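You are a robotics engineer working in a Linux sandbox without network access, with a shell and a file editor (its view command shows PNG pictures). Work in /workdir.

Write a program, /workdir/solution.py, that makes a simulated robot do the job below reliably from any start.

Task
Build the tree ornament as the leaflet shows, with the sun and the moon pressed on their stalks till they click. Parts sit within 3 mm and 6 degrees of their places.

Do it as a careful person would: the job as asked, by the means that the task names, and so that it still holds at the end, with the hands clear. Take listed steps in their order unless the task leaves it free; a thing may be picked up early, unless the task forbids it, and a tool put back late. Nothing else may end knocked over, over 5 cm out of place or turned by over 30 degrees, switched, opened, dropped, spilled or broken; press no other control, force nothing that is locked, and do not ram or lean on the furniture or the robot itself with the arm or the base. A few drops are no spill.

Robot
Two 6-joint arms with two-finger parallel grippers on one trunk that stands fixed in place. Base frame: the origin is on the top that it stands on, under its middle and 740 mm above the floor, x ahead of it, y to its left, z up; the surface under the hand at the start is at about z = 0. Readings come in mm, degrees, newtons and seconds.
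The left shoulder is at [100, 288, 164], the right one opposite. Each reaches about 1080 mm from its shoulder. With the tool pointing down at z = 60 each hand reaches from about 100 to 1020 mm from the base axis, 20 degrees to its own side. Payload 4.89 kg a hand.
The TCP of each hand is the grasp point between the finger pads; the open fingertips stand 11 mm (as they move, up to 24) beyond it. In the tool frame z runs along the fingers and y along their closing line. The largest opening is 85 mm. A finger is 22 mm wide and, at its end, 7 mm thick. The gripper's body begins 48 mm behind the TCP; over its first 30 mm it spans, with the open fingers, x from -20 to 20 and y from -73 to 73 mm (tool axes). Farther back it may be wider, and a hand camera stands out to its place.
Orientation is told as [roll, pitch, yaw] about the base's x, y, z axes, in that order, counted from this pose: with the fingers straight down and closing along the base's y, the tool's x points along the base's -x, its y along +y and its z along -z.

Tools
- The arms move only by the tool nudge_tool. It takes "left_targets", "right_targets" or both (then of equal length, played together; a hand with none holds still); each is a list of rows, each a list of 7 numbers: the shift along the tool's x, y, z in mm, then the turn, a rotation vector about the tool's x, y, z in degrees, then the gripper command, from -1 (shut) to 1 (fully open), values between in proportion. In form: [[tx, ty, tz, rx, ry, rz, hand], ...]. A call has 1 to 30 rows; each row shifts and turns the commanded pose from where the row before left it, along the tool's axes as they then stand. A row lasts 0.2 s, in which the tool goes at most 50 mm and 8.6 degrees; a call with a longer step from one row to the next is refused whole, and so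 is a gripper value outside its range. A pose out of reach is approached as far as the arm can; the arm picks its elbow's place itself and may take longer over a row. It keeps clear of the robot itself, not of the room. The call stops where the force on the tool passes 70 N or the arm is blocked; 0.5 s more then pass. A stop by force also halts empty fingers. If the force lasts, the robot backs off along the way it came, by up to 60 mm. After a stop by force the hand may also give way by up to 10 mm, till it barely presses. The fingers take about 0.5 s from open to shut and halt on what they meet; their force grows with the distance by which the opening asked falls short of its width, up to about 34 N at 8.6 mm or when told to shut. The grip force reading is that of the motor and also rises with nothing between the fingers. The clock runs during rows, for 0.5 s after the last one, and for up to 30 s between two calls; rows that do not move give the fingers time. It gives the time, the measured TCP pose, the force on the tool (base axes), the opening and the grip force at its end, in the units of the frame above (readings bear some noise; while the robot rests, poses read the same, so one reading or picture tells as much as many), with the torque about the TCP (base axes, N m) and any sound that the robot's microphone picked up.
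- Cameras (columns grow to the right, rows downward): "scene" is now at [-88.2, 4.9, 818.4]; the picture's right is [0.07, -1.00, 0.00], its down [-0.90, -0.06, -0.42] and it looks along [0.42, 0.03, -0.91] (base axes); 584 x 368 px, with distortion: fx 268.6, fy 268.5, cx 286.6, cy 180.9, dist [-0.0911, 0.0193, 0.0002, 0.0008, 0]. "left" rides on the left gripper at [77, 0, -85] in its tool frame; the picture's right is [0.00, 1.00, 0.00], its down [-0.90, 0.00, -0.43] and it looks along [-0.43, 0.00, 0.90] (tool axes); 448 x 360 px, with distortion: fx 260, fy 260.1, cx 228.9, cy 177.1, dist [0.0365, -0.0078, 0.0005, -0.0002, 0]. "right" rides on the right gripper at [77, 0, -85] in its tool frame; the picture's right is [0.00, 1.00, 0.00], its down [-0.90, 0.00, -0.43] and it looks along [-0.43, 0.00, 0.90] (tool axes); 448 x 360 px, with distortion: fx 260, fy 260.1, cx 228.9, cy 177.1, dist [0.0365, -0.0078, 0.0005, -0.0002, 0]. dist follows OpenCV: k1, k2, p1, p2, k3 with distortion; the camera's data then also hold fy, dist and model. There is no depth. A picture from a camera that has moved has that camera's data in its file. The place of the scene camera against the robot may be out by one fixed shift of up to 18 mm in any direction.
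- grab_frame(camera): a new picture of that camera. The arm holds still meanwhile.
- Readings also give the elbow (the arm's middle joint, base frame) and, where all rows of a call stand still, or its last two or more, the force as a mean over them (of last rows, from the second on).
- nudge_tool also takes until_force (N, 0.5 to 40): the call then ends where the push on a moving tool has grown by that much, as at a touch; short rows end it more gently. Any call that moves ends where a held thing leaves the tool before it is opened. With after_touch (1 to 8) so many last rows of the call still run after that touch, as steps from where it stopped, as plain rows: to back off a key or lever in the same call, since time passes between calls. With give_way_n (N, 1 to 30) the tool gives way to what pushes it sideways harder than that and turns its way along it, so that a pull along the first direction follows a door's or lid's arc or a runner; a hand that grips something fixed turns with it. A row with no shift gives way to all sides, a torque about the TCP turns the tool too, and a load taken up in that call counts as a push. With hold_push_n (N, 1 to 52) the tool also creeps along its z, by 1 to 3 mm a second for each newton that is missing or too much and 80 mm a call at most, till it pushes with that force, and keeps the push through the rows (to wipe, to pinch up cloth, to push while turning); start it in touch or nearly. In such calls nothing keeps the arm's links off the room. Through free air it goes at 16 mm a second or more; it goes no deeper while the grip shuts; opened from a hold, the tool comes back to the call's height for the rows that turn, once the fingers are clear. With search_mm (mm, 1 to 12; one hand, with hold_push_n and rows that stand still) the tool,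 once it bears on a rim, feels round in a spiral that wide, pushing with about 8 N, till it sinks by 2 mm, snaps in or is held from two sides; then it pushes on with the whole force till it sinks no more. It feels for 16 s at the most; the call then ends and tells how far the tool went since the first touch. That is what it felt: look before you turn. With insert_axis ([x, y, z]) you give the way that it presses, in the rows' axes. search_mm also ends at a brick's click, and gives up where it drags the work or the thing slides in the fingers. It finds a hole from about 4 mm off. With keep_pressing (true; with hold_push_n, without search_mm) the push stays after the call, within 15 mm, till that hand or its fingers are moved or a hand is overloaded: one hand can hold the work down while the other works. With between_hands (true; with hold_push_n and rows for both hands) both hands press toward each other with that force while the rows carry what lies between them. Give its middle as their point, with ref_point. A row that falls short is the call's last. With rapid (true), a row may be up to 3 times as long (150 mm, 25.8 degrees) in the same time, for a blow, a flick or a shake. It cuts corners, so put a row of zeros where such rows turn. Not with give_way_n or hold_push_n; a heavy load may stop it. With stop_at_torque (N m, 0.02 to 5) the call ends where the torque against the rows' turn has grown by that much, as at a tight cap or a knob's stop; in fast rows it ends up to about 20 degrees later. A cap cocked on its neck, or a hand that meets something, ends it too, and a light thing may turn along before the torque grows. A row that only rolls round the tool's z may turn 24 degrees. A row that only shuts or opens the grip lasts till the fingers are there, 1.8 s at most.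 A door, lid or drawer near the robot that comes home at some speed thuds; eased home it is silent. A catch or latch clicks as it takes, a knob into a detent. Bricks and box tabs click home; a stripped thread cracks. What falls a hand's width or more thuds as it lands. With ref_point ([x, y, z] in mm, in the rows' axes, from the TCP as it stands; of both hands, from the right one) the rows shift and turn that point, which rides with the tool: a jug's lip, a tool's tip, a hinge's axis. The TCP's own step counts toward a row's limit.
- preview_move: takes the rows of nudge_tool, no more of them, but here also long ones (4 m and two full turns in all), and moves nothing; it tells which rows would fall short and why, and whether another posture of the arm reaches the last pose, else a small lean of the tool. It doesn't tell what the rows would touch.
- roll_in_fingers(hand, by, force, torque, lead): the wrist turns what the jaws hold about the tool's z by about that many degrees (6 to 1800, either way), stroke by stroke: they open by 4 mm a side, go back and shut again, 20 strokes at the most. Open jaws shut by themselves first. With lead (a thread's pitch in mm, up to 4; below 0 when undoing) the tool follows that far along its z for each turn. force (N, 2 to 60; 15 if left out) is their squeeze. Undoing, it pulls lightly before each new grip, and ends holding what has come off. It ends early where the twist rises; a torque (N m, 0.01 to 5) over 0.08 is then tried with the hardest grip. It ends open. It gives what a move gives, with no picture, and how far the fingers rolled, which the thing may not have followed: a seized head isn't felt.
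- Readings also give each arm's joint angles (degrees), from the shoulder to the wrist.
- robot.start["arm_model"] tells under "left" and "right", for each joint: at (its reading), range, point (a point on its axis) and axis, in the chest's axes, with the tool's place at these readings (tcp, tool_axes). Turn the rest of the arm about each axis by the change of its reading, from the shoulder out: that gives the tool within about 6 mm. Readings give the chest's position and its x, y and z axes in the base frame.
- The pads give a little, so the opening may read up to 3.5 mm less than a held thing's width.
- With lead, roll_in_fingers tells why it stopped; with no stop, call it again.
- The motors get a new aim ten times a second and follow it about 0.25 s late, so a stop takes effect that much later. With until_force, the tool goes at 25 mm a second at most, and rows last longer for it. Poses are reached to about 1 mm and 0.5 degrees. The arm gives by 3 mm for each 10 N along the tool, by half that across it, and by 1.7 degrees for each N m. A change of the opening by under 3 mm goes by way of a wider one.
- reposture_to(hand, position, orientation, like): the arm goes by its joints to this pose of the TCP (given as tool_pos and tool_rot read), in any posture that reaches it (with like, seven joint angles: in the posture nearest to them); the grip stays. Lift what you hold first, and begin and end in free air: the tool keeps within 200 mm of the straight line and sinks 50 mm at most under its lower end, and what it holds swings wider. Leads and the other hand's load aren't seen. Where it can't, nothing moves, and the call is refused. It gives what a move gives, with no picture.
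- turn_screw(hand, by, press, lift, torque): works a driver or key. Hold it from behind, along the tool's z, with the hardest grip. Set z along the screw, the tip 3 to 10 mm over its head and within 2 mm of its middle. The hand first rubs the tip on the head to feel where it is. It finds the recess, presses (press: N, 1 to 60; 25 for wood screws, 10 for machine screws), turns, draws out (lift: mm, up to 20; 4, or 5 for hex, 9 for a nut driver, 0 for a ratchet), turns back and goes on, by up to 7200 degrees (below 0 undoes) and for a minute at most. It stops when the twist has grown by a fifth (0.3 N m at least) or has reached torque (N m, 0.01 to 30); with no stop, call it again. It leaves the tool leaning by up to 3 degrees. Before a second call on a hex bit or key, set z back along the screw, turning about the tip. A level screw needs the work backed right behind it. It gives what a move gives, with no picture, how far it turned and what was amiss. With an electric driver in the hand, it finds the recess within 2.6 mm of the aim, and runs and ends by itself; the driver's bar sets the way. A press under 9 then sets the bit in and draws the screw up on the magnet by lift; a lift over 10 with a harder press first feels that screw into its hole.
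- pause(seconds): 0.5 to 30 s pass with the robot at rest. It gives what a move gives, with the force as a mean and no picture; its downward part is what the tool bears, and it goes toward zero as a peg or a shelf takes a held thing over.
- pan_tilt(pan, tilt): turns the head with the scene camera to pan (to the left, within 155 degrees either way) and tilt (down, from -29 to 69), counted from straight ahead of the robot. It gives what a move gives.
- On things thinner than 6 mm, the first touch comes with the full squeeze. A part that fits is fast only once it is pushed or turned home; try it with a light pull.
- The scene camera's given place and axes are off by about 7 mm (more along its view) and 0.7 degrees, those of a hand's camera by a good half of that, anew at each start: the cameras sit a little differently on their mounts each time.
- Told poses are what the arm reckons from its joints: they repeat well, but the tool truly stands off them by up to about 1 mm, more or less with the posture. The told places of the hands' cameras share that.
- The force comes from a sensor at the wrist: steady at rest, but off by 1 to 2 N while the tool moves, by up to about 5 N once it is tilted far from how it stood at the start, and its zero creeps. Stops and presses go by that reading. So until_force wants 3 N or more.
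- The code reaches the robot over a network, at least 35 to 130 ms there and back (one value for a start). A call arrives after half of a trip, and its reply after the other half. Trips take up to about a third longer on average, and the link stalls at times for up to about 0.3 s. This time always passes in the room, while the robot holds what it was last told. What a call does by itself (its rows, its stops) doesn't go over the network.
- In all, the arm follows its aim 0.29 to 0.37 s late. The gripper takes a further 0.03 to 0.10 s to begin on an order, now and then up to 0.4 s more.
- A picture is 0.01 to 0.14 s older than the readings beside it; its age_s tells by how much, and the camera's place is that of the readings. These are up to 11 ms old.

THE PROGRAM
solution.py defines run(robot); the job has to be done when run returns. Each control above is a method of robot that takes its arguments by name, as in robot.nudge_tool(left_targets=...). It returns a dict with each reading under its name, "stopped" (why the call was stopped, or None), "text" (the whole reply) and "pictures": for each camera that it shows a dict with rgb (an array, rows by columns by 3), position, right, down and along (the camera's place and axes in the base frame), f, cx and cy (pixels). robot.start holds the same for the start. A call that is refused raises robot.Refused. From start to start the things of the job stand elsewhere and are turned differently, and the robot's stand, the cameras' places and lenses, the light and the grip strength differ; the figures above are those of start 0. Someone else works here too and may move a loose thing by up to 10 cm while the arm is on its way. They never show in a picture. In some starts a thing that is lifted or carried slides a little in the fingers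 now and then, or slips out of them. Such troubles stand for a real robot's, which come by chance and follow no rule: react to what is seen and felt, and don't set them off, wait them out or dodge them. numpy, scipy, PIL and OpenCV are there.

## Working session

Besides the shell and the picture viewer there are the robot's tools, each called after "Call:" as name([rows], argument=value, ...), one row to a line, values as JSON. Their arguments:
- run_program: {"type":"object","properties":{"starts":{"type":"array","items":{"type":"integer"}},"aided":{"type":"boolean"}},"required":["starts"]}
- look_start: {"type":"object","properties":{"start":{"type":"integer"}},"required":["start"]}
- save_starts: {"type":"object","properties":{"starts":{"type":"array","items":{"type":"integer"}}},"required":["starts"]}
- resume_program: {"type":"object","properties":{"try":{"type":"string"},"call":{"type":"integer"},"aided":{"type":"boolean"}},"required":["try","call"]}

Start 0 reads:
time: 0.0
left_tool_pos: [408.4, 384.9, 325.4]
left_tool_rot: [0.0, 0.0, 0.0]
left_ft_force: [0.0, 0.0, 0.0]
left_moment: [0.0, 0.0, 0.0]
left_opening: 85.3
left_grip_force: 0.0
left_joint angles: [-16.7, -23.3, 0.0, 111.4, 88.0, 90.0, -16.7]
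left_elbow: [-99.0, 364.9, 554.1]
right_tool_pos: [557.6, -59.5, 310.9]
right_tool_rot: [0.1, -0.1, 0.1]
right_ft_force: [0.0, 0.0, 0.0]
right_moment: [0.0, 0.0, 0.0]
right_opening: 85.3
right_grip_force: 0.0
right_joint angles: [23.3, 14.7, 0.0, 78.6, 93.4, 89.9, 23.2]
right_elbow: [156.0, -371.0, 575.0]
chest position: [-0.0, 0.1, 163.7]
chest axes: [[1.0, 0.0004, 0.0], [-0.0004, 1.0, 0.0], [0.0, 0.0, 1.0]]
head pan, tilt: [3.9, 64.9]
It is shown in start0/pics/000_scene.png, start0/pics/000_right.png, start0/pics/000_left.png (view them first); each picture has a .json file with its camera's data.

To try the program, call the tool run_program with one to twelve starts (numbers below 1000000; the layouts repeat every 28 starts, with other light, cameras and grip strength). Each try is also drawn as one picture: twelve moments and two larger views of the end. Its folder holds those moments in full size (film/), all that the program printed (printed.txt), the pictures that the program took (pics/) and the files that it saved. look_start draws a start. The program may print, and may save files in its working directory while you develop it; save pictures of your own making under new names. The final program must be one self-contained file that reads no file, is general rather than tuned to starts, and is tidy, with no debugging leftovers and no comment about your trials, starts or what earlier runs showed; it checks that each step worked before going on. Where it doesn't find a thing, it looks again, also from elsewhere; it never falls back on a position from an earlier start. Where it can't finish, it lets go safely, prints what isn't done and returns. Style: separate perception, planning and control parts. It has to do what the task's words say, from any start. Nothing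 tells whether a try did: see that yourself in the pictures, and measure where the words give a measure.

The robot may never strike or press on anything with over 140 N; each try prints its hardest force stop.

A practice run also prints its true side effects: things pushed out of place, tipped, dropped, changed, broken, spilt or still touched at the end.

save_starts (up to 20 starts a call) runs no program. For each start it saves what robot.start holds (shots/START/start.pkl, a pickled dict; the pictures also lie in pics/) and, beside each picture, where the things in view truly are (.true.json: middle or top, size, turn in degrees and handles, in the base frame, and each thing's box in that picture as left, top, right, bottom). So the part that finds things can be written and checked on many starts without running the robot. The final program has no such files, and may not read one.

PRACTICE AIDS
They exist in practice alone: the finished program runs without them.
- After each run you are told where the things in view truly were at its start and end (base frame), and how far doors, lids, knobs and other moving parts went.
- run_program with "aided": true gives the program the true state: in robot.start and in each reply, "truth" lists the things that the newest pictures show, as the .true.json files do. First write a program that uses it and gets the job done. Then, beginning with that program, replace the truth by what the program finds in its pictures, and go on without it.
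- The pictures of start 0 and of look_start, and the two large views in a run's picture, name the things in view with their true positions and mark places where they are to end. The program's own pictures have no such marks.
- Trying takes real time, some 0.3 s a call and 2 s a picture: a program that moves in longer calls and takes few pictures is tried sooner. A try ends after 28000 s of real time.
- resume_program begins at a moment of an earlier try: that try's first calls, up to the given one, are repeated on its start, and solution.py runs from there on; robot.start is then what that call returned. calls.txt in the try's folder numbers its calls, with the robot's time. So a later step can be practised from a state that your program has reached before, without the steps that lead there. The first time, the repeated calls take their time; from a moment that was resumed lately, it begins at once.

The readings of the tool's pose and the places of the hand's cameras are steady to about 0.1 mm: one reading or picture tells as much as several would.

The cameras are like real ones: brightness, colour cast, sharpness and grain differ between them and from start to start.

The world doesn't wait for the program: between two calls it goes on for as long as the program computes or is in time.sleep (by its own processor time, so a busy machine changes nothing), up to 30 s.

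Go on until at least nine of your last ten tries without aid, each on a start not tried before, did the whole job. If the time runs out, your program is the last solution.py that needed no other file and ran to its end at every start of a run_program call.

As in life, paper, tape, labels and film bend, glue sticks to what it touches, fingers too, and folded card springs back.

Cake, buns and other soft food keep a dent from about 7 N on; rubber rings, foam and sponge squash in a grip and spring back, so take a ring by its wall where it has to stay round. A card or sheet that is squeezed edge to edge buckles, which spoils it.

```bash
cd /workdir; ls -laR . | head -50; cat start0/pics/*.json; nproc; free -g; python3 -c "import cv2, scipy, numpy; print(cv2.__version__, scipy.__version__, numpy.__version__)"; python3 --version; pip list 2>/dev/null
```

```text
.:
total 16
drwxr-xr-x  4 agent agent 4096 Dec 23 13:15 .
drwxr-xr-x 22 root  root  4096 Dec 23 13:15 ..
drwxr-xr-x  2 agent agent 4096 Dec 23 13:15 pics
drwxr-xr-x  3 agent agent 4096 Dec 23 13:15 start0

./pics:
total 8
drwxr-xr-x 2 agent agent 4096 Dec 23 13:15 .
drwxr-xr-x 4 agent agent 4096 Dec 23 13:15 ..

./start0:
total 12
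drwxr-xr-x 3 agent agent 4096 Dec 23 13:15 .
drwxr-xr-x 4 agent agent 4096 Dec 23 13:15 ..
drwxr-xr-x 2 agent agent 4096 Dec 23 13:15 pics

./start0/pics:
total 772
drwxr-xr-x 2 agent agent   4096 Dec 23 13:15 .
drwxr-xr-x 3 agent agent   4096 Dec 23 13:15 ..
-rw-r--r-- 1 agent agent    271 Jan  1  1970 000_left.json
-rw-r--r-- 1 agent agent 203501 Jan  1  1970 000_left.png
-rw-r--r-- 1 agent agent    271 Jan  1  1970 000_right.json
-rw-r--r-- 1 agent agent 211645 Jan  1  1970 000_right.png
-rw-r--r-- 1 agent agent    271 Jan  1  1970 000_scene.json
-rw-r--r-- 1 agent agent 350091 Jan  1  1970 000_scene.png
{"position": [331.8, 385.6, 410.8], "right": [-0.0003, 1.0, 0.0002], "down": [0.9031, 0.0002, 0.4293], "along": [0.4293, 0.0003, -0.9031], "f": 260.0, "cx": 228.9, "cy": 177.1, "fy": 260.1, "dist": [0.0365, -0.0078, 0.0005, -0.0002, 0], "model": "radial", "age_s": 0.031}{"position": [480.6, -59.6, 395.3], "right": [-0.001, 1.0, 0.0024], "down": [0.9025, -0.0001, 0.4307], "along": [0.4307, 0.0026, -0.9025], "f": 260.0, "cx": 228.9, "cy": 177.1, "fy": 260.1, "dist": [0.0365, -0.0078, 0.0005, -0.0002, 0], "model": "radial", "age_s": 0.044}{"position": [-88.2, 4.9, 818.4], "right": [0.0688, -0.9976, 0.0], "down": [-0.9033, -0.0623, -0.4245], "along": [0.4235, 0.0292, -0.9054], "f": 268.6, "cx": 286.6, "cy": 180.9, "fy": 268.5, "dist": [-0.0911, 0.0193, 0.0002, 0.0008, 0], "model": "radial", "age_s": 0.028}2
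               total        used        free      shared  buff/cache   available
Mem:               3           0           3           0           0           3
Swap:              0           0           0
4.12.0 1.16.1 2.3.5
Python 3.13.15
```

View /workdir/start0/pics/000_scene.png

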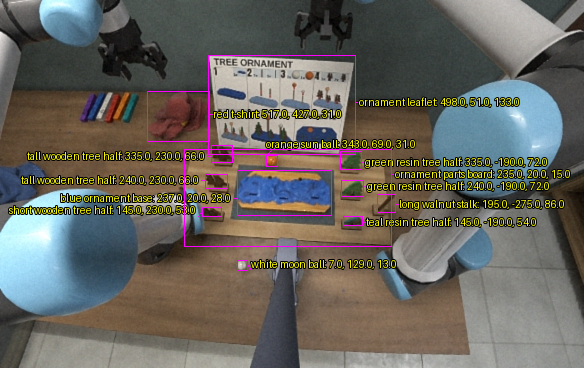

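View /workdir/start0/pics/000_right.png

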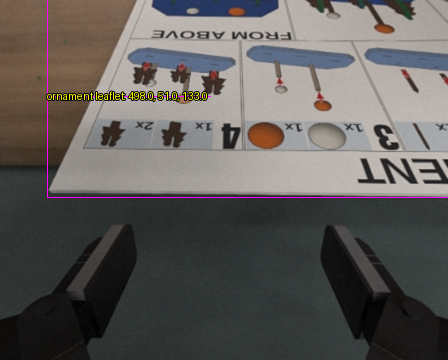

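View /workdir/start0/pics/000_left.png

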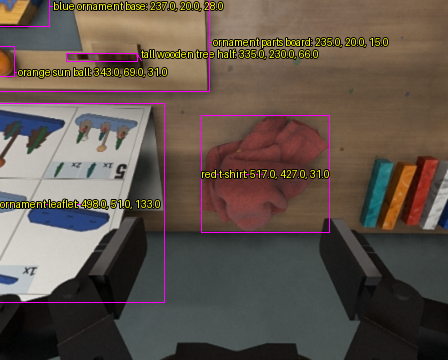

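Call:
save_starts(starts=[0,1,2,3,4,5,6,7,8,9,10,11,12,13,14,15,16,17,18,19])

```text
shots/0: start.pkl, pics/000_scene.true.json, pics/000_right.true.json, pics/000_left.true.json
shots/1: start.pkl, pics/000_scene.true.json, pics/000_right.true.json, pics/000_left.true.json
shots/2: start.pkl, pics/000_scene.true.json, pics/000_right.true.json, pics/000_left.true.json
shots/3: start.pkl, pics/000_scene.true.json, pics/000_right.true.json, pics/000_left.true.json
shots/4: start.pkl, pics/000_scene.true.json, pics/000_right.true.json, pics/000_left.true.json
shots/5: start.pkl, pics/000_scene.true.json, pics/000_right.true.json, pics/000_left.true.json
shots/6: start.pkl, pics/000_scene.true.json, pics/000_right.true.json, pics/000_left.true.json
shots/7: start.pkl, pics/000_scene.true.json, pics/000_right.true.json, pics/000_left.true.json
shots/8: start.pkl, pics/000_scene.true.json, pics/000_right.true.json, pics/000_left.true.json
shots/9: start.pkl, pics/000_scene.true.json, pics/000_right.true.json, pics/000_left.true.json
shots/10: start.pkl, pics/000_scene.true.json, pics/000_right.true.json, pics/000_left.true.json
shots/11: start.pkl, pics/000_scene.true.json, pics/000_right.true.json, pics/000_left.true.json
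shots/12: start.pkl, pics/000_scene.true.json, pics/000_right.true.json, pics/000_left.true.json
shots/13: start.pkl, pics/000_scene.true.json, pics/000_right.true.json, pics/000_left.true.json
shots/14: start.pkl, pics/000_scene.true.json, pics/000_right.true.json, pics/000_left.true.json
shots/15: start.pkl, pics/000_scene.true.json, pics/000_right.true.json, pics/000_left.true.json
shots/16: start.pkl, pics/000_scene.true.json, pics/000_right.true.json, pics/000_left.true.json
shots/17: start.pkl, pics/000_scene.true.json, pics/000_right.true.json, pics/000_left.true.json
shots/18: start.pkl, pics/000_scene.true.json, pics/000_right.true.json, pics/000_left.true.json
shots/19: start.pkl, pics/000_scene.true.json, pics/000_right.true.json, pics/000_left.true.json
```

Call:
save_starts(starts=[20,21,22,23,24,25,26,27])

```text
shots/20: start.pkl, pics/000_scene.true.json, pics/000_right.true.json, pics/000_left.true.json
shots/21: start.pkl, pics/000_scene.true.json, pics/000_right.true.json, pics/000_left.true.json
shots/22: start.pkl, pics/000_scene.true.json, pics/000_right.true.json, pics/000_left.true.json
shots/23: start.pkl, pics/000_scene.true.json, pics/000_right.true.json, pics/000_left.true.json
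shots/24: start.pkl, pics/000_scene.true.json, pics/000_right.true.json, pics/000_left.true.json
shots/25: start.pkl, pics/000_scene.true.json, pics/000_right.true.json, pics/000_left.true.json
shots/26: start.pkl, pics/000_scene.true.json, pics/000_right.true.json, pics/000_left.true.json
shots/27: start.pkl, pics/000_scene.true.json, pics/000_right.true.json, pics/000_left.true.json
```

```bash
cd /workdir; ls -R shots/0; cat shots/0/pics/000_scene.true.json; echo; python3 -c "
import pickle
d=pickle.load(open('shots/0/start.pkl','rb'))
for k,v in d.items():
    if k=='pictures':
        for c,p in v.items(): print(c,{a:(b if a!='rgb' else b.shape) for a,b in p.items()})
    else: print(k,':',v)
"
```

```text
shots/0:
pics
start.pkl

shots/0/pics:
000_left.json
000_left.png
000_left.true.json
000_right.json
000_right.png
000_right.true.json
000_scene.json
000_scene.png
000_scene.true.json
{"time_s": 0.0, "things": [{"name": "tall wooden tree half", "centre": [335.0, 230.0, 66.0], "size": [66.0, 6.0, 104.0], "yaw": -90.0, "tilt": 0, "foot_top_z": [14.0, 118.0], "box": [211, 145, 232, 162]}, {"name": "green resin tree half", "centre": [335.0, -190.0, 72.0], "size": [66.0, 6.0, 115.0], "yaw": -90.0, "tilt": 0, "foot_top_z": [14.0, 129.0], "box": [340, 151, 361, 169]}, {"name": "short wooden tree half", "centre": [145.0, 230.0, 53.0], "size": [56.0, 6.0, 78.0], "yaw": -90.0, "tilt": 0, "foot_top_z": [14.0, 92.0], "box": [202, 207, 221, 216]}, {"name": "teal resin tree half", "centre": [145.0, -190.0, 54.0], "size": [56.0, 6.0, 80.0], "yaw": -90.0, "tilt": 0, "foot_top_z": [14.0, 94.0], "box": [343, 216, 362, 225]}, {"name": "tall wooden tree half", "centre": [240.0, 230.0, 66.0], "size": [66.0, 6.0, 104.0], "yaw": -90.0, "tilt": 0, "foot_top_z": [14.0, 118.0], "box": [205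, 174, 227, 188]}, {"name": "green resin tree half", "centre": [240.0, -190.0, 72.0], "size": [66.0, 6.0, 115.0], "yaw": -90.0, "tilt": 0, "foot_top_z": [14.0, 129.0], "box": [341, 180, 363, 196]}, {"name": "long walnut stalk", "centre": [195.0, -275.0, 86.0], "size": [12.0, 12.0, 144.0], "yaw": -90.0, "tilt": 0, "foot_top_z": [14.0, 158.0], "box": [377, 194, 395, 212]}, {"name": "orange sun ball", "centre": [343.0, 69.0, 31.0], "size": [38.0, 38.0, 35.0], "yaw": 43.0, "tilt": 0, "foot_top_z": [14.0, 49.0], "box": [266, 155, 277, 166]}, {"name": "white moon ball", "centre": [7.0, 129.0, 13.0], "size": [28.0, 28.0, 26.0], "yaw": 49.0, "tilt": 0, "foot_top_z": [0.0, 26.0], "box": [237, 260, 247, 270]}, {"name": "ornament leaflet", "centre": [498.0, 51.0, 133.0], "size": [420.0, 193.0, 265.0], "yaw": -90.0, "tilt": 0, "foot_top_z": [0.0, 265.0], "box": [208, 55, 355, 154]}, {"name": "red t-shirt", "centre": [517.0, 427.0, 31.0], "corners": [[418.0, 473.0, 2.0], [588.0, 331.0, 7.0], [618.0, 378.0, 4.0], [467.0, 546.0, 10.0]], "top_z": 109.0, "own_corners": [[595.0, 434.0, 1.0], [523.0, 424.0, 1.0], [466.0, 528.0, 1.0], [571.0, 352.0, 1.0]], "lies_open": 0.2, "neck": [433.0, 451.0, 5.0], "box": [147, 91, 209, 141]}, {"name": "blue ornament base", "centre": [237.0, 20.0, 28.0], "size": [290.0, 128.0, 24.0], "yaw": -90.0, "tilt": 0, "foot_top_z": [16.0, 40.0], "box": [237, 170, 331, 215]}, {"name": "ornament parts board", "centre": [235.0, 20.0, 15.0], "size": [660.0, 290.0, 30.0], "yaw": -90.0, "tilt": 0, "foot_top_z": [0.0, 30.0], "box": [184, 149, 391, 246]}]}
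stopped : None
text : time: 0.0
left_tool_pos: [408.4, 384.9, 325.4]
left_tool_rot: [0.0, 0.0, 0.0]
left_ft_force: [0.0, 0.0, 0.0]
left_moment: [0.0, 0.0, 0.0]
left_opening: 85.3
left_grip_force: 0.0
left_joint angles: [-16.7, -23.3, 0.0, 111.4, 88.0, 90.0, -16.7]
left_elbow: [-99.0, 364.9, 554.1]
right_tool_pos: [557.6, -59.5, 310.9]
right_tool_rot: [0.1, -0.1, 0.1]
right_ft_force: [0.0, 0.0, 0.0]
right_moment: [0.0, 0.0, 0.0]
right_opening: 85.3
right_grip_force: 0.0
right_joint angles: [23.3, 14.7, 0.0, 78.6, 93.4, 89.9, 23.2]
right_elbow: [156.0, -371.0, 575.0]
chest position: [-0.0, 0.1, 163.7]
chest axes: [[1.0, 0.0004, 0.0], [-0.0004, 1.0, 0.0], [0.0, 0.0, 1.0]]
head pan, tilt: [3.9, 64.9]
time : 0.0
left_tool_pos : [408.4, 384.9, 325.4]
left_tool_rot : [0.0, 0.0, 0.0]
left_ft_force : [0.0, 0.0, 0.0]
left_moment : [0.0, 0.0, 0.0]
left_opening : 85.3
left_grip_force : 0.0
left_joint angles : [-16.7, -23.3, 0.0, 111.4, 88.0, 90.0, -16.7]
left_elbow : [-99.0, 364.9, 554.1]
right_tool_pos : [557.6, -59.5, 310.9]
right_tool_rot : [0.1, -0.1, 0.1]
right_ft_force : [0.0, 0.0, 0.0]
right_moment : [0.0, 0.0, 0.0]
right_opening : 85.3
right_grip_force : 0.0
right_joint angles : [23.3, 14.7, 0.0, 78.6, 93.4, 89.9, 23.2]
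right_elbow : [156.0, -371.0, 575.0]
chest position : [-0.0, 0.1, 163.7]
chest axes : [[1.0, 0.0004, 0.0], [-0.0004, 1.0, 0.0], [0.0, 0.0, 1.0]]
head pan, tilt : [3.9, 64.9]
scene {'position': array([-88.2,   4.9, 818.4]), 'right': array([ 0.0688, -0.9976,  0.    ]), 'down': array([-0.9033, -0.0623, -0.4245]), 'along': array([ 0.4235,  0.0292, -0.9054]), 'f': 268.6, 'cx': 286.6, 'cy': 180.9, 'fy': 268.5, 'dist': array([-0.0911,  0.0193,  0.0002,  0.0008,  0.    ]), 'model': 'radial', 'age_s': 0.028, 'rgb': (368, 584, 3)}
right {'position': array([480.6, -59.6, 395.3]), 'right': array([-0.001 ,  1.    ,  0.0024]), 'down': array([ 9.025e-01, -1.000e-04,  4.307e-01]), 'along': array([ 0.4307,  0.0026, -0.9025]), 'f': 260.0, 'cx': 228.9, 'cy': 177.1, 'fy': 260.1, 'dist': array([ 0.0365, -0.0078,  0.0005, -0.0002,  0.    ]), 'model': 'radial', 'age_s': 0.044, 'rgb': (360, 448, 3)}
left {'position': array([331.8, 385.6, 410.8]), 'right': array([-3.e-04,  1.e+00,  2.e-04]), 'down': array([9.031e-01, 2.000e-04, 4.293e-01]), 'along': array([ 4.293e-01,  3.000e-04, -9.031e-01]), 'f': 260.0, 'cx': 228.9, 'cy': 177.1, 'fy': 260.1, 'dist': array([ 0.0365, -0.0078,  0.0005, -0.0002,  0.    ]), 'model': 'radial', 'age_s': 0.031, 'rgb': (360, 448, 3)}
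arm_model : {'left': {'at': [-16.7, -23.3, 0.0, 111.36, 88.0, 90.0, -16.71], 'range': [[-170.0, 170.0], [-95.0, 112.0], [0.0, 0.0], [2.0, 164.0], [-66.0, 273.0], [-170.0, 170.0], [-175.0, 175.0]], 'point': [[60.0, 420.0, 0.0], [99.7, 287.8, 0.0], [99.7, 287.8, 0.0], [-99.0, 365.0, 390.4], [276.2, 477.6, 403.7], [312.7, 355.9, 403.7], [408.4, 384.6, 303.6]], 'axis': [[0.0, 0.0, -1.0], [-0.2874, 0.9578, 0.0], [0.0, 0.0, 0.0], [-0.2874, 0.9578, 0.0], [0.2874, -0.9578, 0.0], [0.9578, 0.2874, -0.0009], [0.0008, 0.0003, 1.0]], 'slides': [False, False, False, False, False, False, False], 'tcp': [408.3, 384.6, 161.6], 'tool_axes': [[-1.0, 0.0001, 0.0008], [0.0001, 1.0, -0.0003], [-0.0008, -0.0003, -1.0]]}, 'right': {'at': [23.27, 14.66, 0.0, 78.62, 93.38, 89.93, 23.24], 'range': [[-170.0, 170.0], [-95.0, 112.0], [0.0, 0.0], [2.0, 164.0], [-66.0, 273.0], [-170.0, 170.0], [-175.0, 175.0]], 'point': [[60.0, -420.0, 0.0], [5.5, -293.2, 0.0], [5.5, -293.2, 0.0], [156.0, -371.1, 411.2], [515.5, -216.4, 388.8], [465.4, -99.8, 388.8], [557.3, -60.1, 289.0]], 'axis': [[0.0, 0.0, 1.0], [-0.3951, 0.9186, 0.0], [0.0, 0.0, 0.0], [-0.3951, 0.9186, 0.0], [0.3951, -0.9186, 0.0], [-0.9186, -0.3951, -0.0018], [0.0012, 0.0019, -1.0]], 'slides': [False, False, False, False, False, False, False], 'tcp': [557.5, -59.8, 147.0], 'tool_axes': [[-1.0, -0.0005, -0.0012], [-0.0005, 1.0, 0.0019], [0.0012, 0.0019, -1.0]]}}
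```

```bash
cd /workdir; mkdir -p v; python3 -c "
import cv2,numpy as np
for k in range(0,28,12):
    ims=[cv2.imread(f'shots/{i}/pics/000_scene.png') if i<28 else np.zeros((368,584,3),np.uint8) for i in range(k,k+12)]
    for j,im in enumerate(ims): cv2.putText(im,str(k+j),(5,25),0,0.9,(0,255,255),2)
    cv2.imwrite(f'v/m{k}.png',np.vstack([np.hstack(ims[r*3:r*3+3]) for r in range(4)]))
im=cv2.imread('shots/0/pics/000_scene.png')
cv2.imwrite('v/s0.png',cv2.resize(im[40:290,160:420],None,fx=5,fy=5,interpolation=cv2.INTER_CUBIC))
"
```

```text
(no output)
```

View /workdir/v/m0.png

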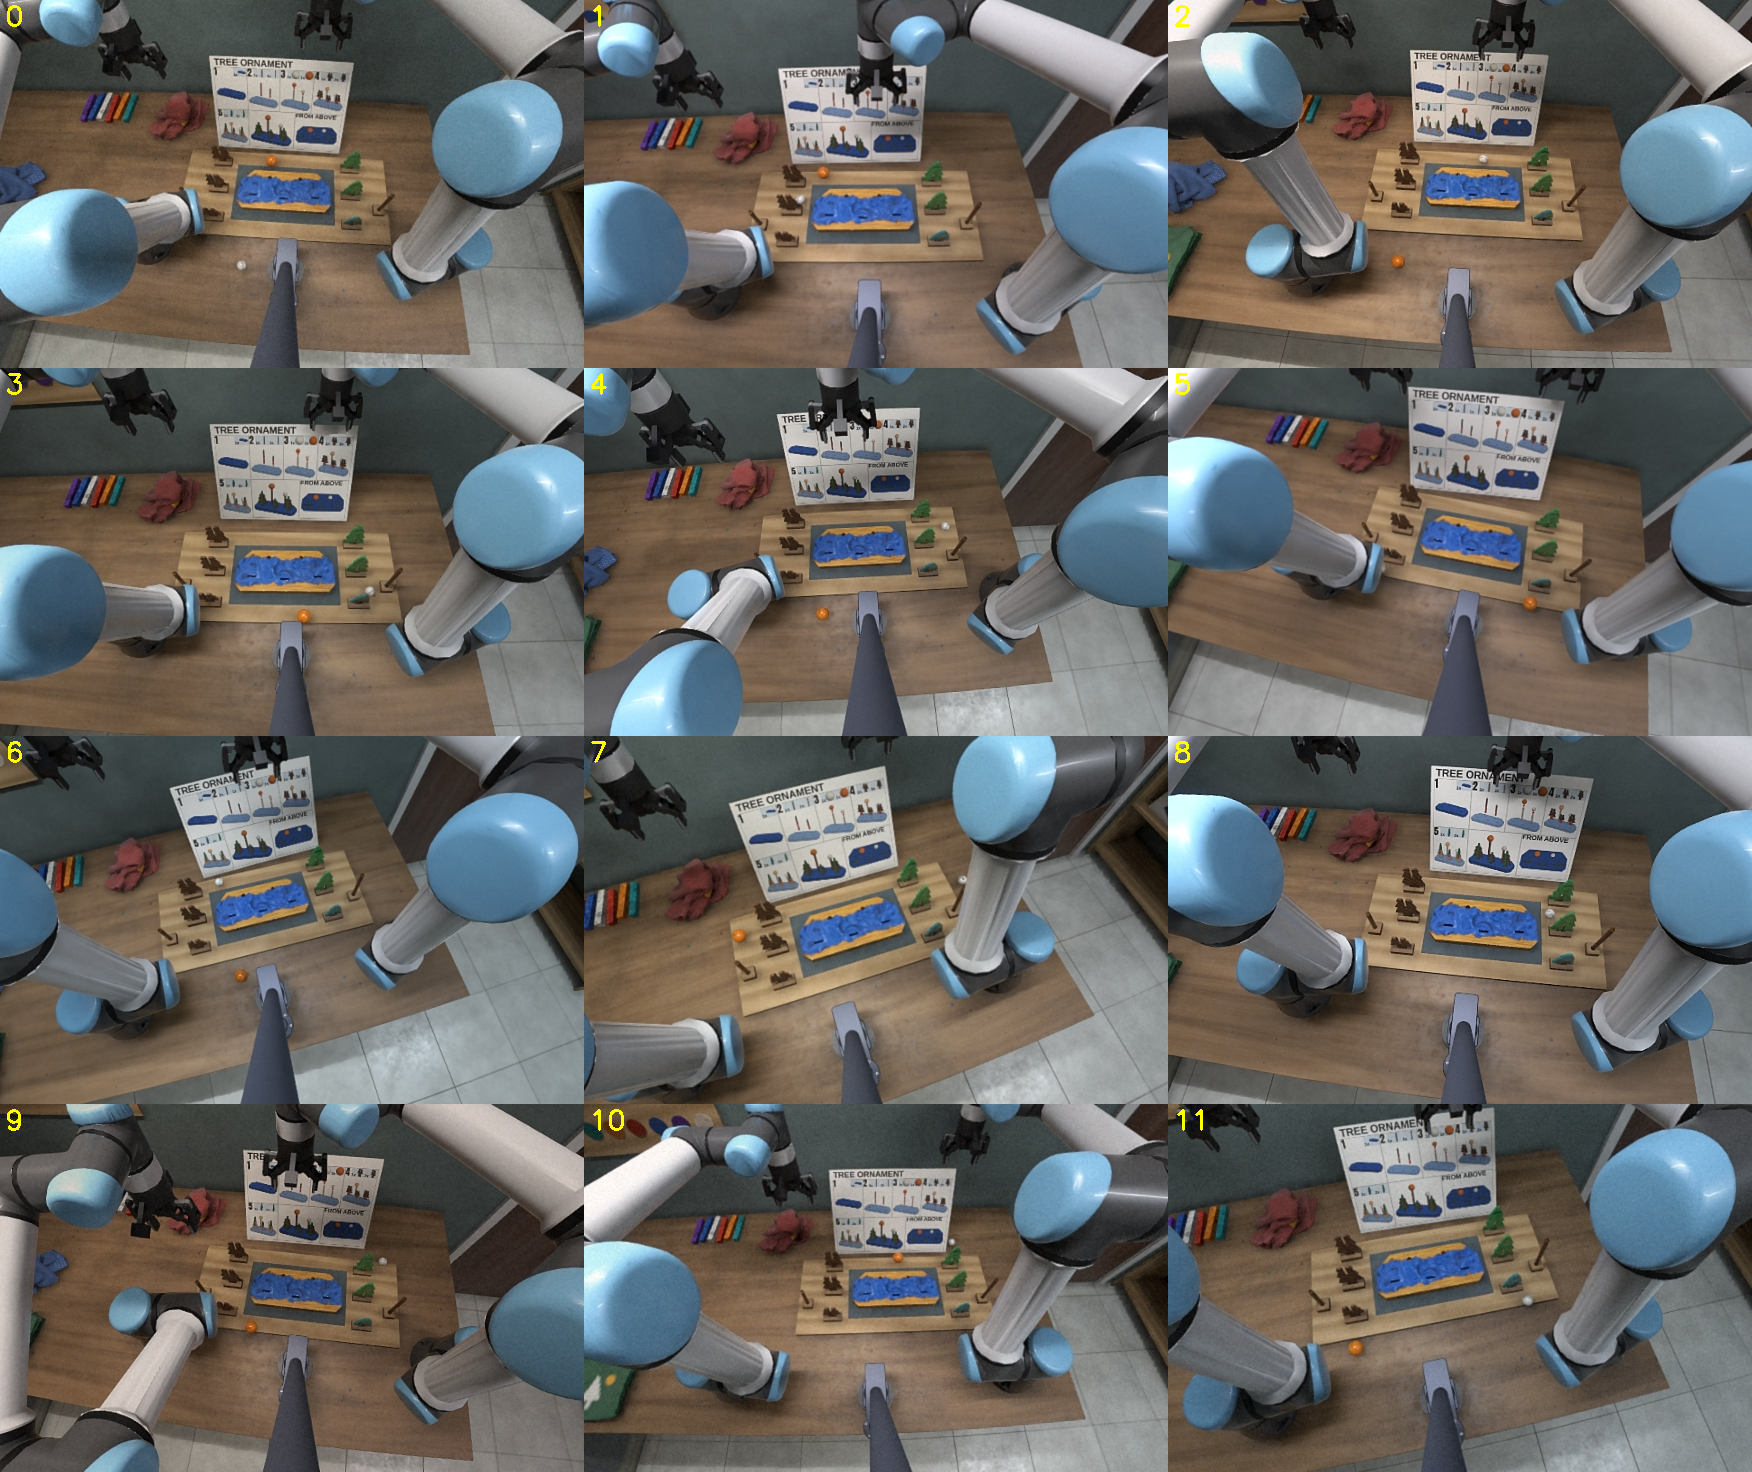

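View /workdir/v/s0.png

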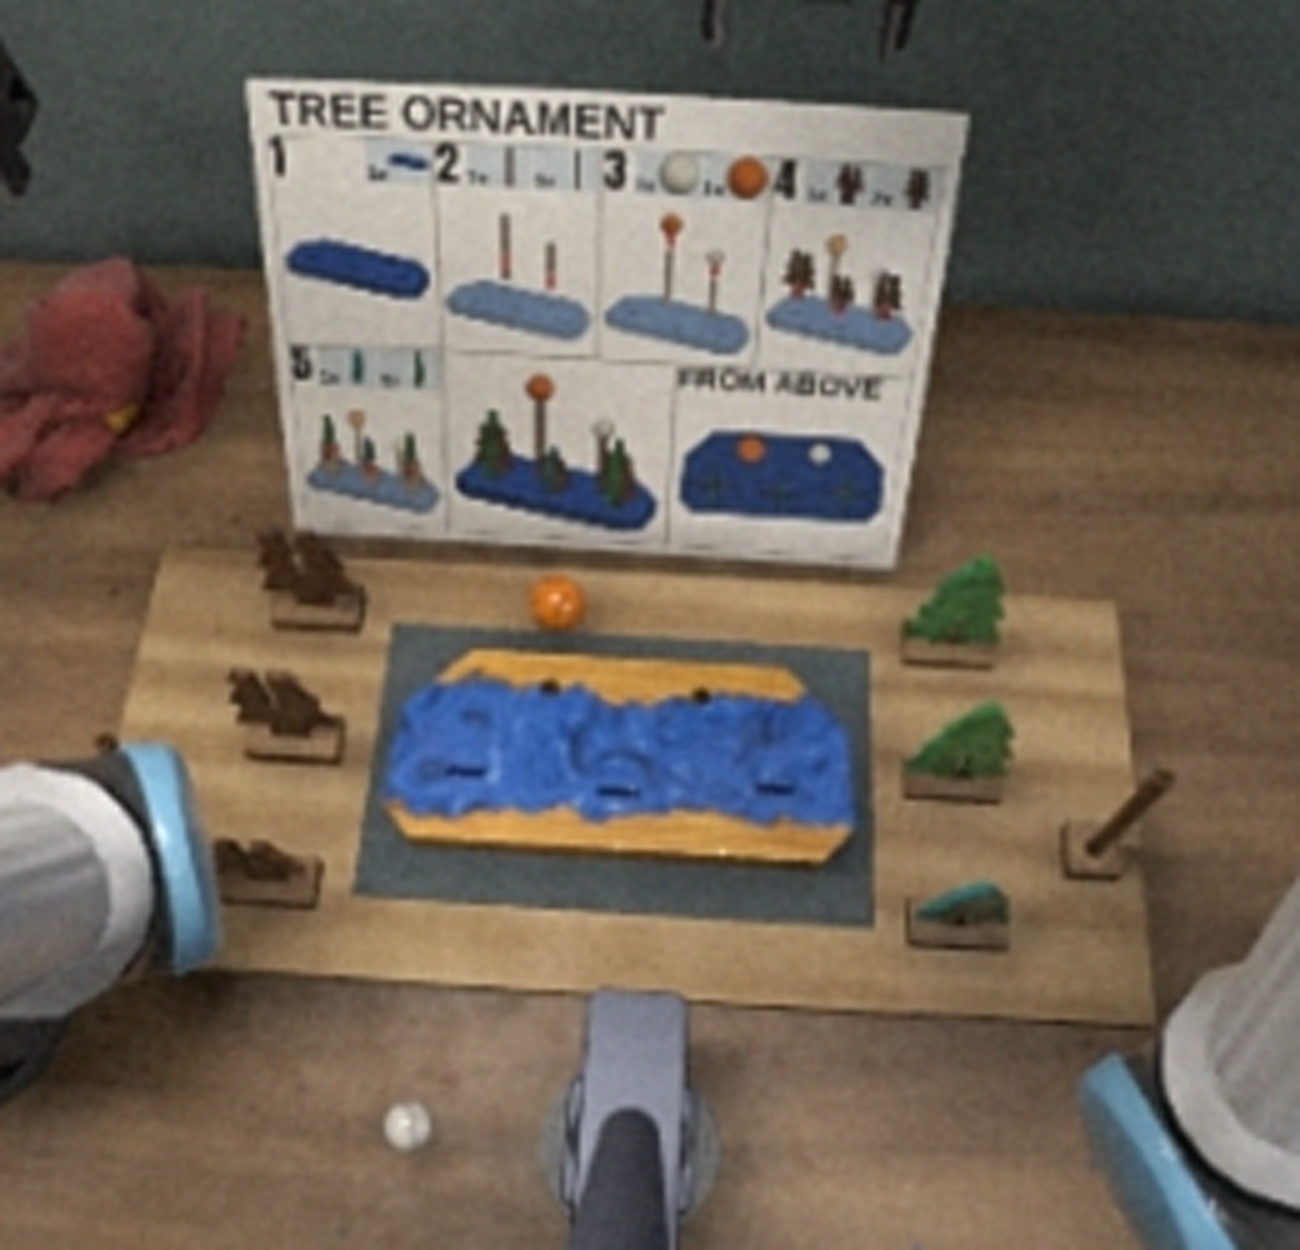

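```bash
cd /workdir; cat > tr.py <<'E'
import json,numpy as np,pickle,glob
for s in range(28):
    T={}
    for c in ('scene','left','right'):
        for t in json.load(open(f'shots/{s}/pics/000_{c}.true.json'))['things']:
            T[(t['name'],tuple(t['centre']))]=t
    b=[t for t in T.values() if 'board' in t['name']][0]
    a=np.radians(b['yaw']+90); R=np.array([[np.cos(a),np.sin(a)],[-np.sin(a),np.cos(a)]])
    d=pickle.load(open(f'shots/{s}/start.pkl','rb'))
    print('==',s,'board',b['centre'],b['yaw'],'L',d['left_tool_pos'],d['left_tool_rot'],'R',d['right_tool_pos'],d['right_tool_rot'],d['head pan, tilt'],d['pictures']['scene']['position'])
    o=[]
    for t in sorted(T.values(),key=lambda t:t['name']):
        if t is b or 'shirt' in t['name']: continue
        p=R@(np.array(t['centre'][:2])-b['centre'][:2])
        if 'ball' in t['name']: o.append(f"{t['name'][:9]} abs{t['centre']} rel({p[0]:.0f},{p[1]:.0f}) t{t['tilt']}")
        else: o.append(f"{t['name'][:11]}({p[0]:.0f},{p[1]:.0f},{t['centre'][2]:.0f};{t.get('yaw',0)-b['yaw']:.0f})")
    print('   ',' '.join(o))
E
python3 tr.py; cat shots/2/pics/000_scene.true.json | tr '}' '\n' | grep -i stalk
```

```text
== 0 board [235.0, 20.0, 15.0] -90.0 L [408.4, 384.9, 325.4] [0.0, 0.0, 0.0] R [557.6, -59.5, 310.9] [0.1, -0.1, 0.1] [3.9, 64.9] [-88.2   4.9 818.4]
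    blue orname(2,0,28;0) green resin(100,-210,72;0) green resin(5,-210,72;0) long walnut(-40,-295,86;0) orange su abs[343.0, 69.0, 31.0] rel(108,49) t0 ornament le(263,31,133;0) short woode(-90,210,53;0) tall wooden(100,210,66;0) tall wooden(5,210,66;0) teal resin (-90,-210,54;0) white moo abs[7.0, 129.0, 13.0] rel(-228,109) t0
== 1 board [285.0, 20.0, 15.0] -90.0 L [447.1, 415.5, 298.9] [0.0, 0.0, 0.0] R [474.4, -19.1, 271.3] [0.0, 0.0, 0.0] [-0.6, 58.8] [-7.850e+01 -8.000e-01  8.266e+02]
    blue orname(2,0,28;0) green resin(100,-210,72;0) green resin(5,-210,72;0) long walnut(-40,-295,86;0) orange su abs[414.0, 145.0, 31.0] rel(129,125) t0 ornament le(281,27,133;1) short walnu(-40,295,66;0) short woode(-90,210,53;0) tall wooden(100,210,66;0) tall wooden(5,210,66;0) teal resin (-90,-210,54;0) white moo abs[323.0, 207.0, 27.0] rel(38,187) t0
== 2 board [335.0, -30.0, 15.0] -90.0 L [652.3, 402.6, 295.7] [0.0, 0.0, 0.0] R [556.0, -77.3, 347.9] [0.0, -0.1, 0.0] [2.7, 60.5] [-81.1   3.7 824.3]
    blue orname(2,0,28;0) green resin(100,-210,72;0) green resin(5,-210,72;0) long walnut(-40,-295,86;0) orange su abs[101.0, 170.0, 18.0] rel(-234,200) t87 ornament le(288,1,133;1) short walnu(-40,295,66;0) short woode(-90,210,53;0) tall wooden(100,210,66;0) tall wooden(5,210,66;0) teal resin (-90,-210,54;0) white moo abs[448.0, -62.0, 27.0] rel(113,-32) t0
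== 3 board [235.0, 20.0, 15.0] -90.0 L [451.8, 332.2, 365.6] [0.0, -0.1, -0.1] R [552.0, -100.8, 286.2] [0.0, 0.0, 0.1] [0.6, 63.7] [-8.620e+01  8.000e-01  8.199e+02]
    blue orname(2,0,28;0) green resin(100,-210,72;0) green resin(5,-210,72;0) long walnut(-40,-295,86;0) orange su abs[105.0, -34.0, 31.0] rel(-130,-54) t0 ornament le(295,7,133;-1) short walnu(-40,295,66;0) short woode(-90,210,53;0) tall wooden(100,210,66;0) tall wooden(5,210,66;0) teal resin (-90,-210,54;0) white moo abs[179.0, -225.0, 27.0] rel(-56,-245) t0
== 4 board [235.0, 20.0, 15.0] -90.0 L [319.5, 351.4, 370.8] [0.1, -0.3, -0.1] R [386.4, 35.0, 341.0] [0.0, -0.1, 0.0] [-3.6, 67.2] [-92.1  -4.3 815.5]
    blue orname(2,0,28;0) green resin(100,-210,72;0) green resin(5,-210,72;0) long walnut(-40,-295,86;0) orange su abs[34.0, 136.0, 17.0] rel(-201,116) t0 ornament le(281,9,133;0) short walnu(-40,295,66;0) short woode(-90,210,53;0) tall wooden(100,210,66;0) tall wooden(5,210,66;0) teal resin (-90,-210,54;0) white moo abs[296.0, -269.0, 27.0] rel(61,-289) t0
, {"name": "long walnut stalk", "centre": [295.0, -325.0, 86.0], "size": [12.0, 12.0, 144.0], "yaw": -90.0, "tilt": 0, "foot_top_z": [14.0, 158.0], "box": [398, 185, 419, 207]
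, {"name": "short walnut stalk", "centre": [295.0, 265.0, 66.0], "size": [12.0, 12.0, 104.0], "yaw": -90.0, "tilt": 0, "foot_top_z": [14.0, 118.0], "box": [200, 181, 210, 197]Traceback (most recent call last):
  File "/workdir/tr.py", line 7, in <module>
    b=[t for t in T.values() if 'board' in t['name']][0]
      ~~~~~~~~~~~~~~~~~~~~~~~~~~~~~~~~~~~~~~~~~~~~~~~^^^
IndexError: list index out of range
```

View /workdir/v/m12.png

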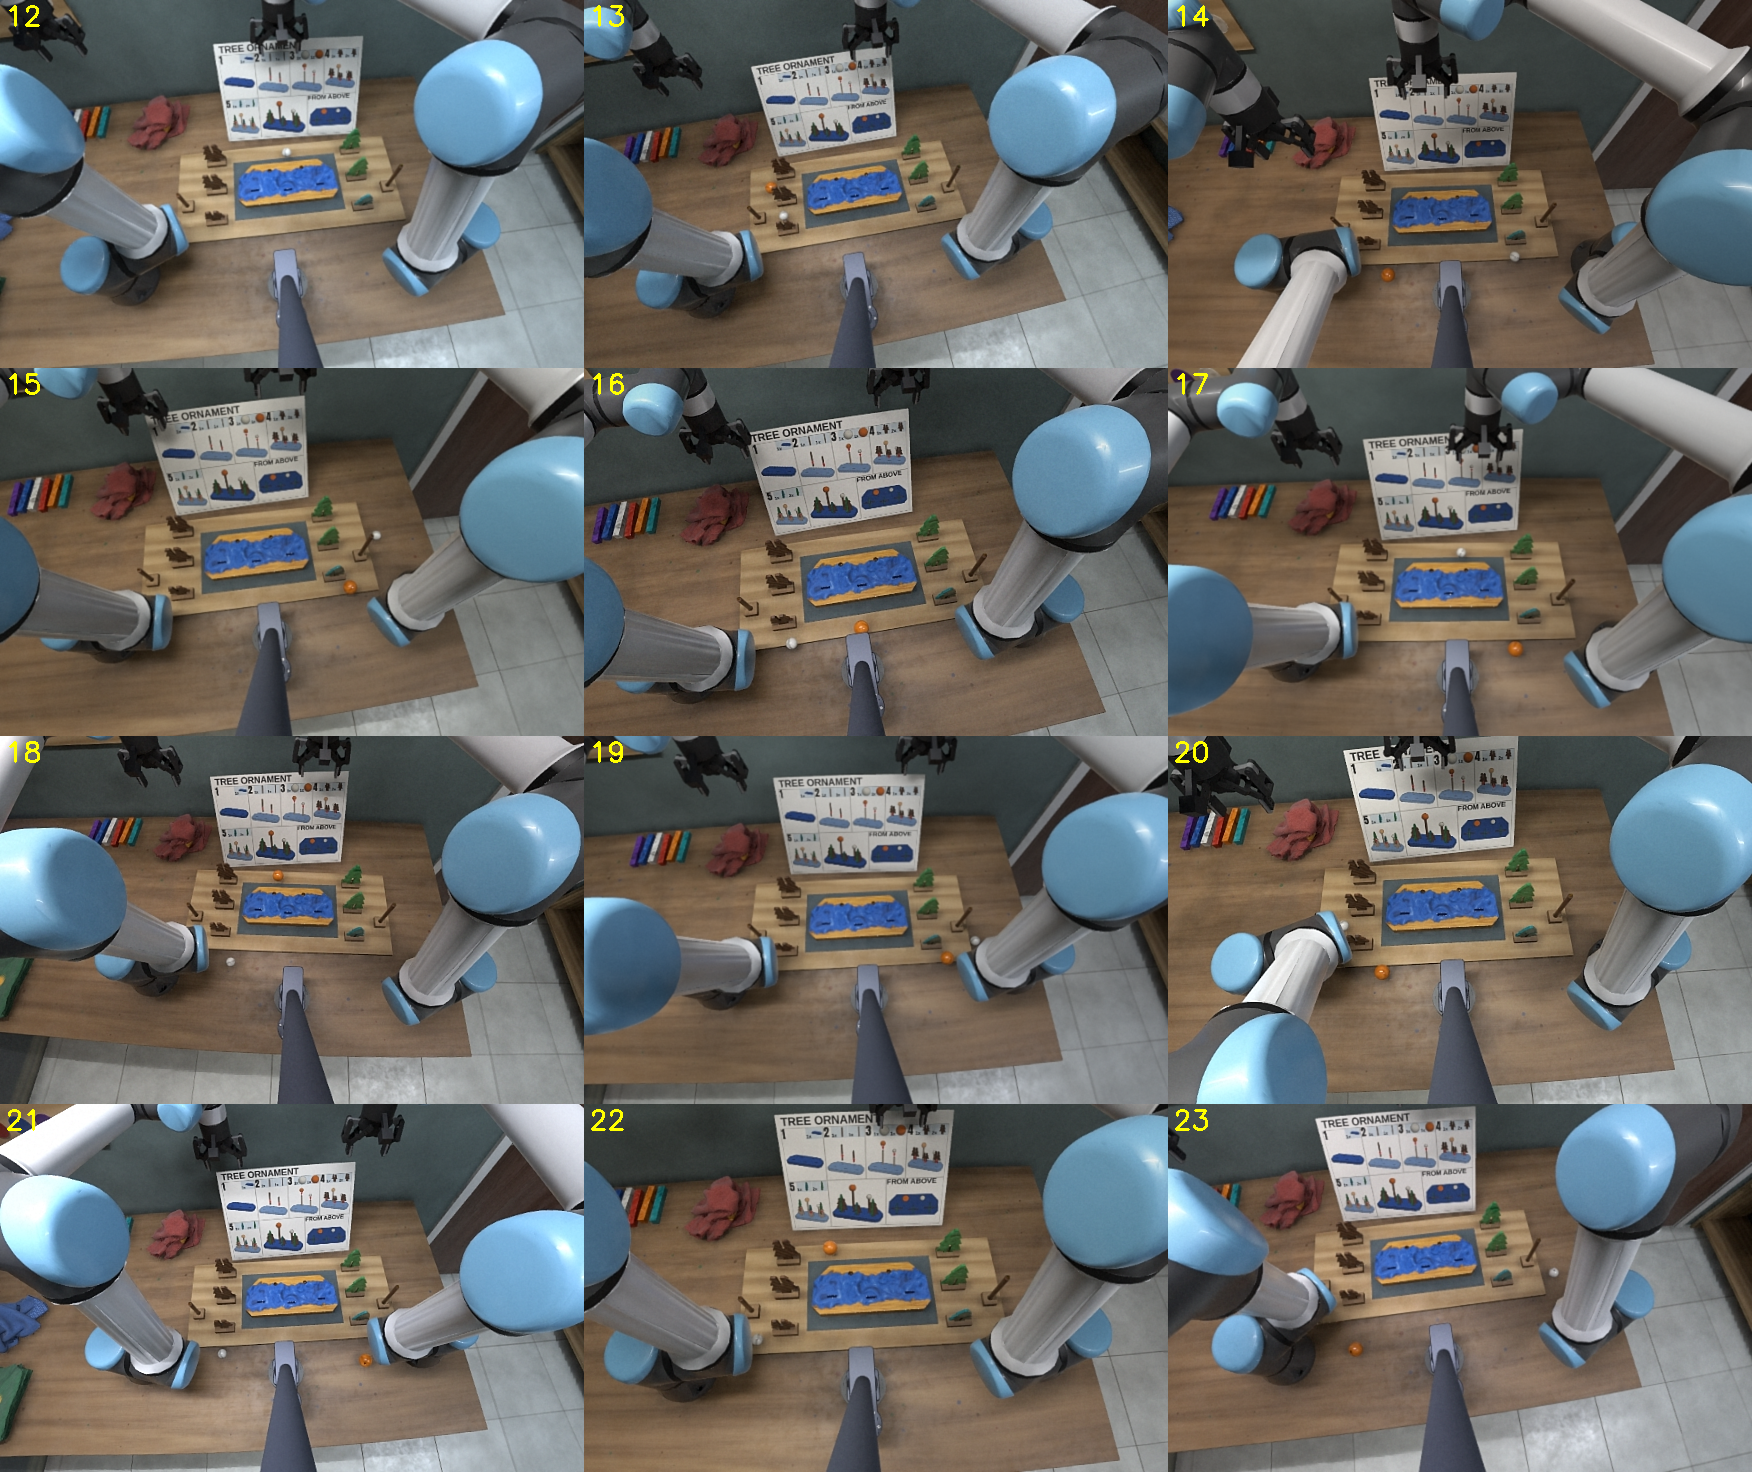

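Call:
look_start(start=2)

```text
time: 0.0
left_tool_pos: [652.3, 402.6, 295.7]
left_tool_rot: [0.0, 0.0, 0.0]
left_ft_force: [0.0, 0.0, 0.0]
left_moment: [0.0, 0.0, 0.0]
left_opening: 85.3
left_grip_force: 0.1
left_joint angles: [-11.4, 11.9, 0.0, 84.3, 96.2, 90.0, -11.4]
left_elbow: [147.0, 429.9, 580.1]
right_tool_pos: [556.0, -77.3, 347.9]
right_tool_rot: [0.0, -0.1, 0.0]
right_ft_force: [0.0, 0.0, 0.0]
right_moment: [0.0, 0.0, 0.0]
right_opening: 85.3
right_grip_force: 0.1
right_joint angles: [21.8, 13.0, 0.0, 75.3, 88.4, 90.0, 21.8]
right_elbow: [145.9, -377.9, 578.0]
chest position: [-0.0, -0.1, 164.1]
chest axes: [[1.0, 0.0, 0.0], [0.0, 1.0, 0.0], [0.0, 0.0, 1.0]]
head pan, tilt: [2.7, 60.5]
pictures: runs/003_start2/pics/000_scene.png, runs/003_start2/pics/000_right.png, runs/003_start2/pics/000_left.png
```

```bash
cd /workdir; cat > tr.py <<'E'
import json,numpy as np,pickle,glob
for s in range(28):
    T={}
    for c in ('scene','left','right'):
        for t in json.load(open(f'shots/{s}/pics/000_{c}.true.json'))['things']:
            T[(t['name'],tuple(t['centre']))]=t
    b=[t for t in T.values() if 'blue orn' in t['name']][0]
    a=np.radians(b['yaw']+90); R=np.array([[np.cos(a),np.sin(a)],[-np.sin(a),np.cos(a)]])
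    d=pickle.load(open(f'shots/{s}/start.pkl','rb'))
    print('==',s,'base',b['centre'],b['yaw'],'L',d['left_tool_pos'],'R',d['right_tool_pos'],d['head pan, tilt'],d['pictures']['scene']['f'],d['pictures']['left']['f'],d['pictures']['right']['f'])
    o=[]
    for t in sorted(T.values(),key=lambda t:t['name']):
        if t is b or 'shirt' in t['name']: continue
        p=R@(np.array(t['centre'][:2])-b['centre'][:2])
        if 'ball' in t['name']: o.append(f"\n       {t['name'][:9]} abs{t['centre']} rel({p[0]:.0f},{p[1]:.0f}) t{t['tilt']} y{t['yaw']}")
        else: o.insert(0,f"{t['name'][:2]}{t['name'].split()[1][:2]}({p[0]:.0f},{p[1]:.0f},{t['centre'][2]:.0f};{t.get('yaw',0)-b['yaw']:.0f})")
    print('   ',' '.join(o))
E
python3 tr.py
```

```text
== 0 base [237.0, 20.0, 28.0] -90.0 L [408.4, 384.9, 325.4] R [557.6, -59.5, 310.9] [3.9, 64.9] 268.6 260.0 260.0
    tere(-92,-210,54;0) tawo(3,210,66;0) tawo(98,210,66;0) shwo(-92,210,53;0) orpa(-2,0,15;0) orle(261,31,133;0) lowa(-42,-295,86;0) grre(3,-210,72;0) grre(98,-210,72;0) 
       orange su abs[343.0, 69.0, 31.0] rel(106,49) t0 y43.0 
       white moo abs[7.0, 129.0, 13.0] rel(-230,109) t0 y49.0
== 1 base [287.0, 20.0, 28.0] -90.0 L [447.1, 415.5, 298.9] R [474.4, -19.1, 271.3] [-0.6, 58.8] 293.2 260.0 260.0
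    tere(-92,-210,54;0) tawo(3,210,66;0) tawo(98,210,66;0) shwo(-92,210,53;0) shwa(-42,295,66;0) orpa(-2,0,15;0) orle(279,27,133;1) lowa(-42,-295,86;0) grre(3,-210,72;0) grre(98,-210,72;0) 
       orange su abs[414.0, 145.0, 31.0] rel(127,125) t0 y101.0 
       white moo abs[323.0, 207.0, 27.0] rel(36,187) t0 y-167.0
== 2 base [337.0, -30.0, 28.0] -90.0 L [652.3, 402.6, 295.7] R [556.0, -77.3, 347.9] [2.7, 60.5] 285.9 260.0 260.0
    tere(-92,-210,54;0) tawo(3,210,66;0) tawo(98,210,66;0) shwo(-92,210,53;0) shwa(-42,295,66;0) orpa(-2,0,15;0) orle(286,1,133;1) lowa(-42,-295,86;0) grre(3,-210,72;0) grre(98,-210,72;0) 
       orange su abs[101.0, 170.0, 18.0] rel(-236,200) t87 y-105.0 
       white moo abs[448.0, -62.0, 27.0] rel(111,-32) t0 y-81.0
== 3 base [237.0, 20.0, 28.0] -90.0 L [451.8, 332.2, 365.6] R [552.0, -100.8, 286.2] [0.6, 63.7] 288.1 260.0 260.0
    tere(-92,-210,54;0) tawo(3,210,66;0) tawo(98,210,66;0) shwo(-92,210,53;0) shwa(-42,295,66;0) orpa(-2,0,15;0) orle(293,7,133;-1) lowa(-42,-295,86;0) grre(3,-210,72;0) grre(98,-210,72;0) 
       orange su abs[105.0, -34.0, 31.0] rel(-132,-54) t0 y98.0 
       white moo abs[179.0, -225.0, 27.0] rel(-58,-245) t0 y-21.0
== 4 base [237.0, 20.0, 28.0] -90.0 L [319.5, 351.4, 370.8] R [386.4, 35.0, 341.0] [-3.6, 67.2] 262.5 260.0 260.0
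    tere(-92,-210,54;0) tawo(3,210,66;0) tawo(98,210,66;0) shwo(-92,210,53;0) shwa(-42,295,66;0) orpa(-2,0,15;0) orle(279,9,133;0) lowa(-42,-295,86;0) grre(3,-210,72;0) grre(98,-210,72;0) 
       orange su abs[34.0, 136.0, 17.0] rel(-203,116) t0 y-107.0 
       white moo abs[296.0, -269.0, 27.0] rel(59,-289) t0 y3.0
== 5 base [237.0, 20.0, 28.0] -90.0 L [475.4, 298.8, 313.8] R [545.9, -130.5, 311.5] [10.5, 68.6] 289.3 260.0 260.0
    tere(-92,-210,54;0) tawo(3,210,66;0) tawo(98,210,66;0) shwo(-92,210,53;0) shwa(-42,295,66;0) orle(277,30,133;5) lowa(-42,-295,86;0) grre(3,-210,72;0) grre(98,-210,72;0) 
       orange su abs[92.0, -167.0, 31.0] rel(-145,-187) t0 y-38.0 
       white moo abs[107.0, 257.0, 27.0] rel(-130,237) t0 y53.0
== 6 base [287.0, -30.0, 28.0] -90.0 L [575.1, 333.8, 362.1] R [466.0, -89.2, 352.1] [-14.6, 67.1] 271.3 260.0 260.0
    tere(-92,-210,54;0) tawo(3,210,66;0) tawo(98,210,66;0) shwo(-92,210,53;0) shwa(-42,295,66;0) orpa(-2,0,15;0) orle(267,-35,133;3) lowa(-42,-295,86;0) grre(3,-210,72;0) grre(98,-210,72;0) 
       orange su abs[83.0, 77.0, 17.0] rel(-204,107) t0 y95.0 
       white moo abs[404.0, 87.0, 27.0] rel(117,117) t0 y18.0Traceback (most recent call last):
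  File "/workdir/tr.py", line 7, in <module>
    b=[t for t in T.values() if 'blue orn' in t['name']][0]
      ~~~~~~~~~~~~~~~~~~~~~~~~~~~~~~~~~~~~~~~~~~~~~~~~~~^^^
IndexError: list index out of range
```

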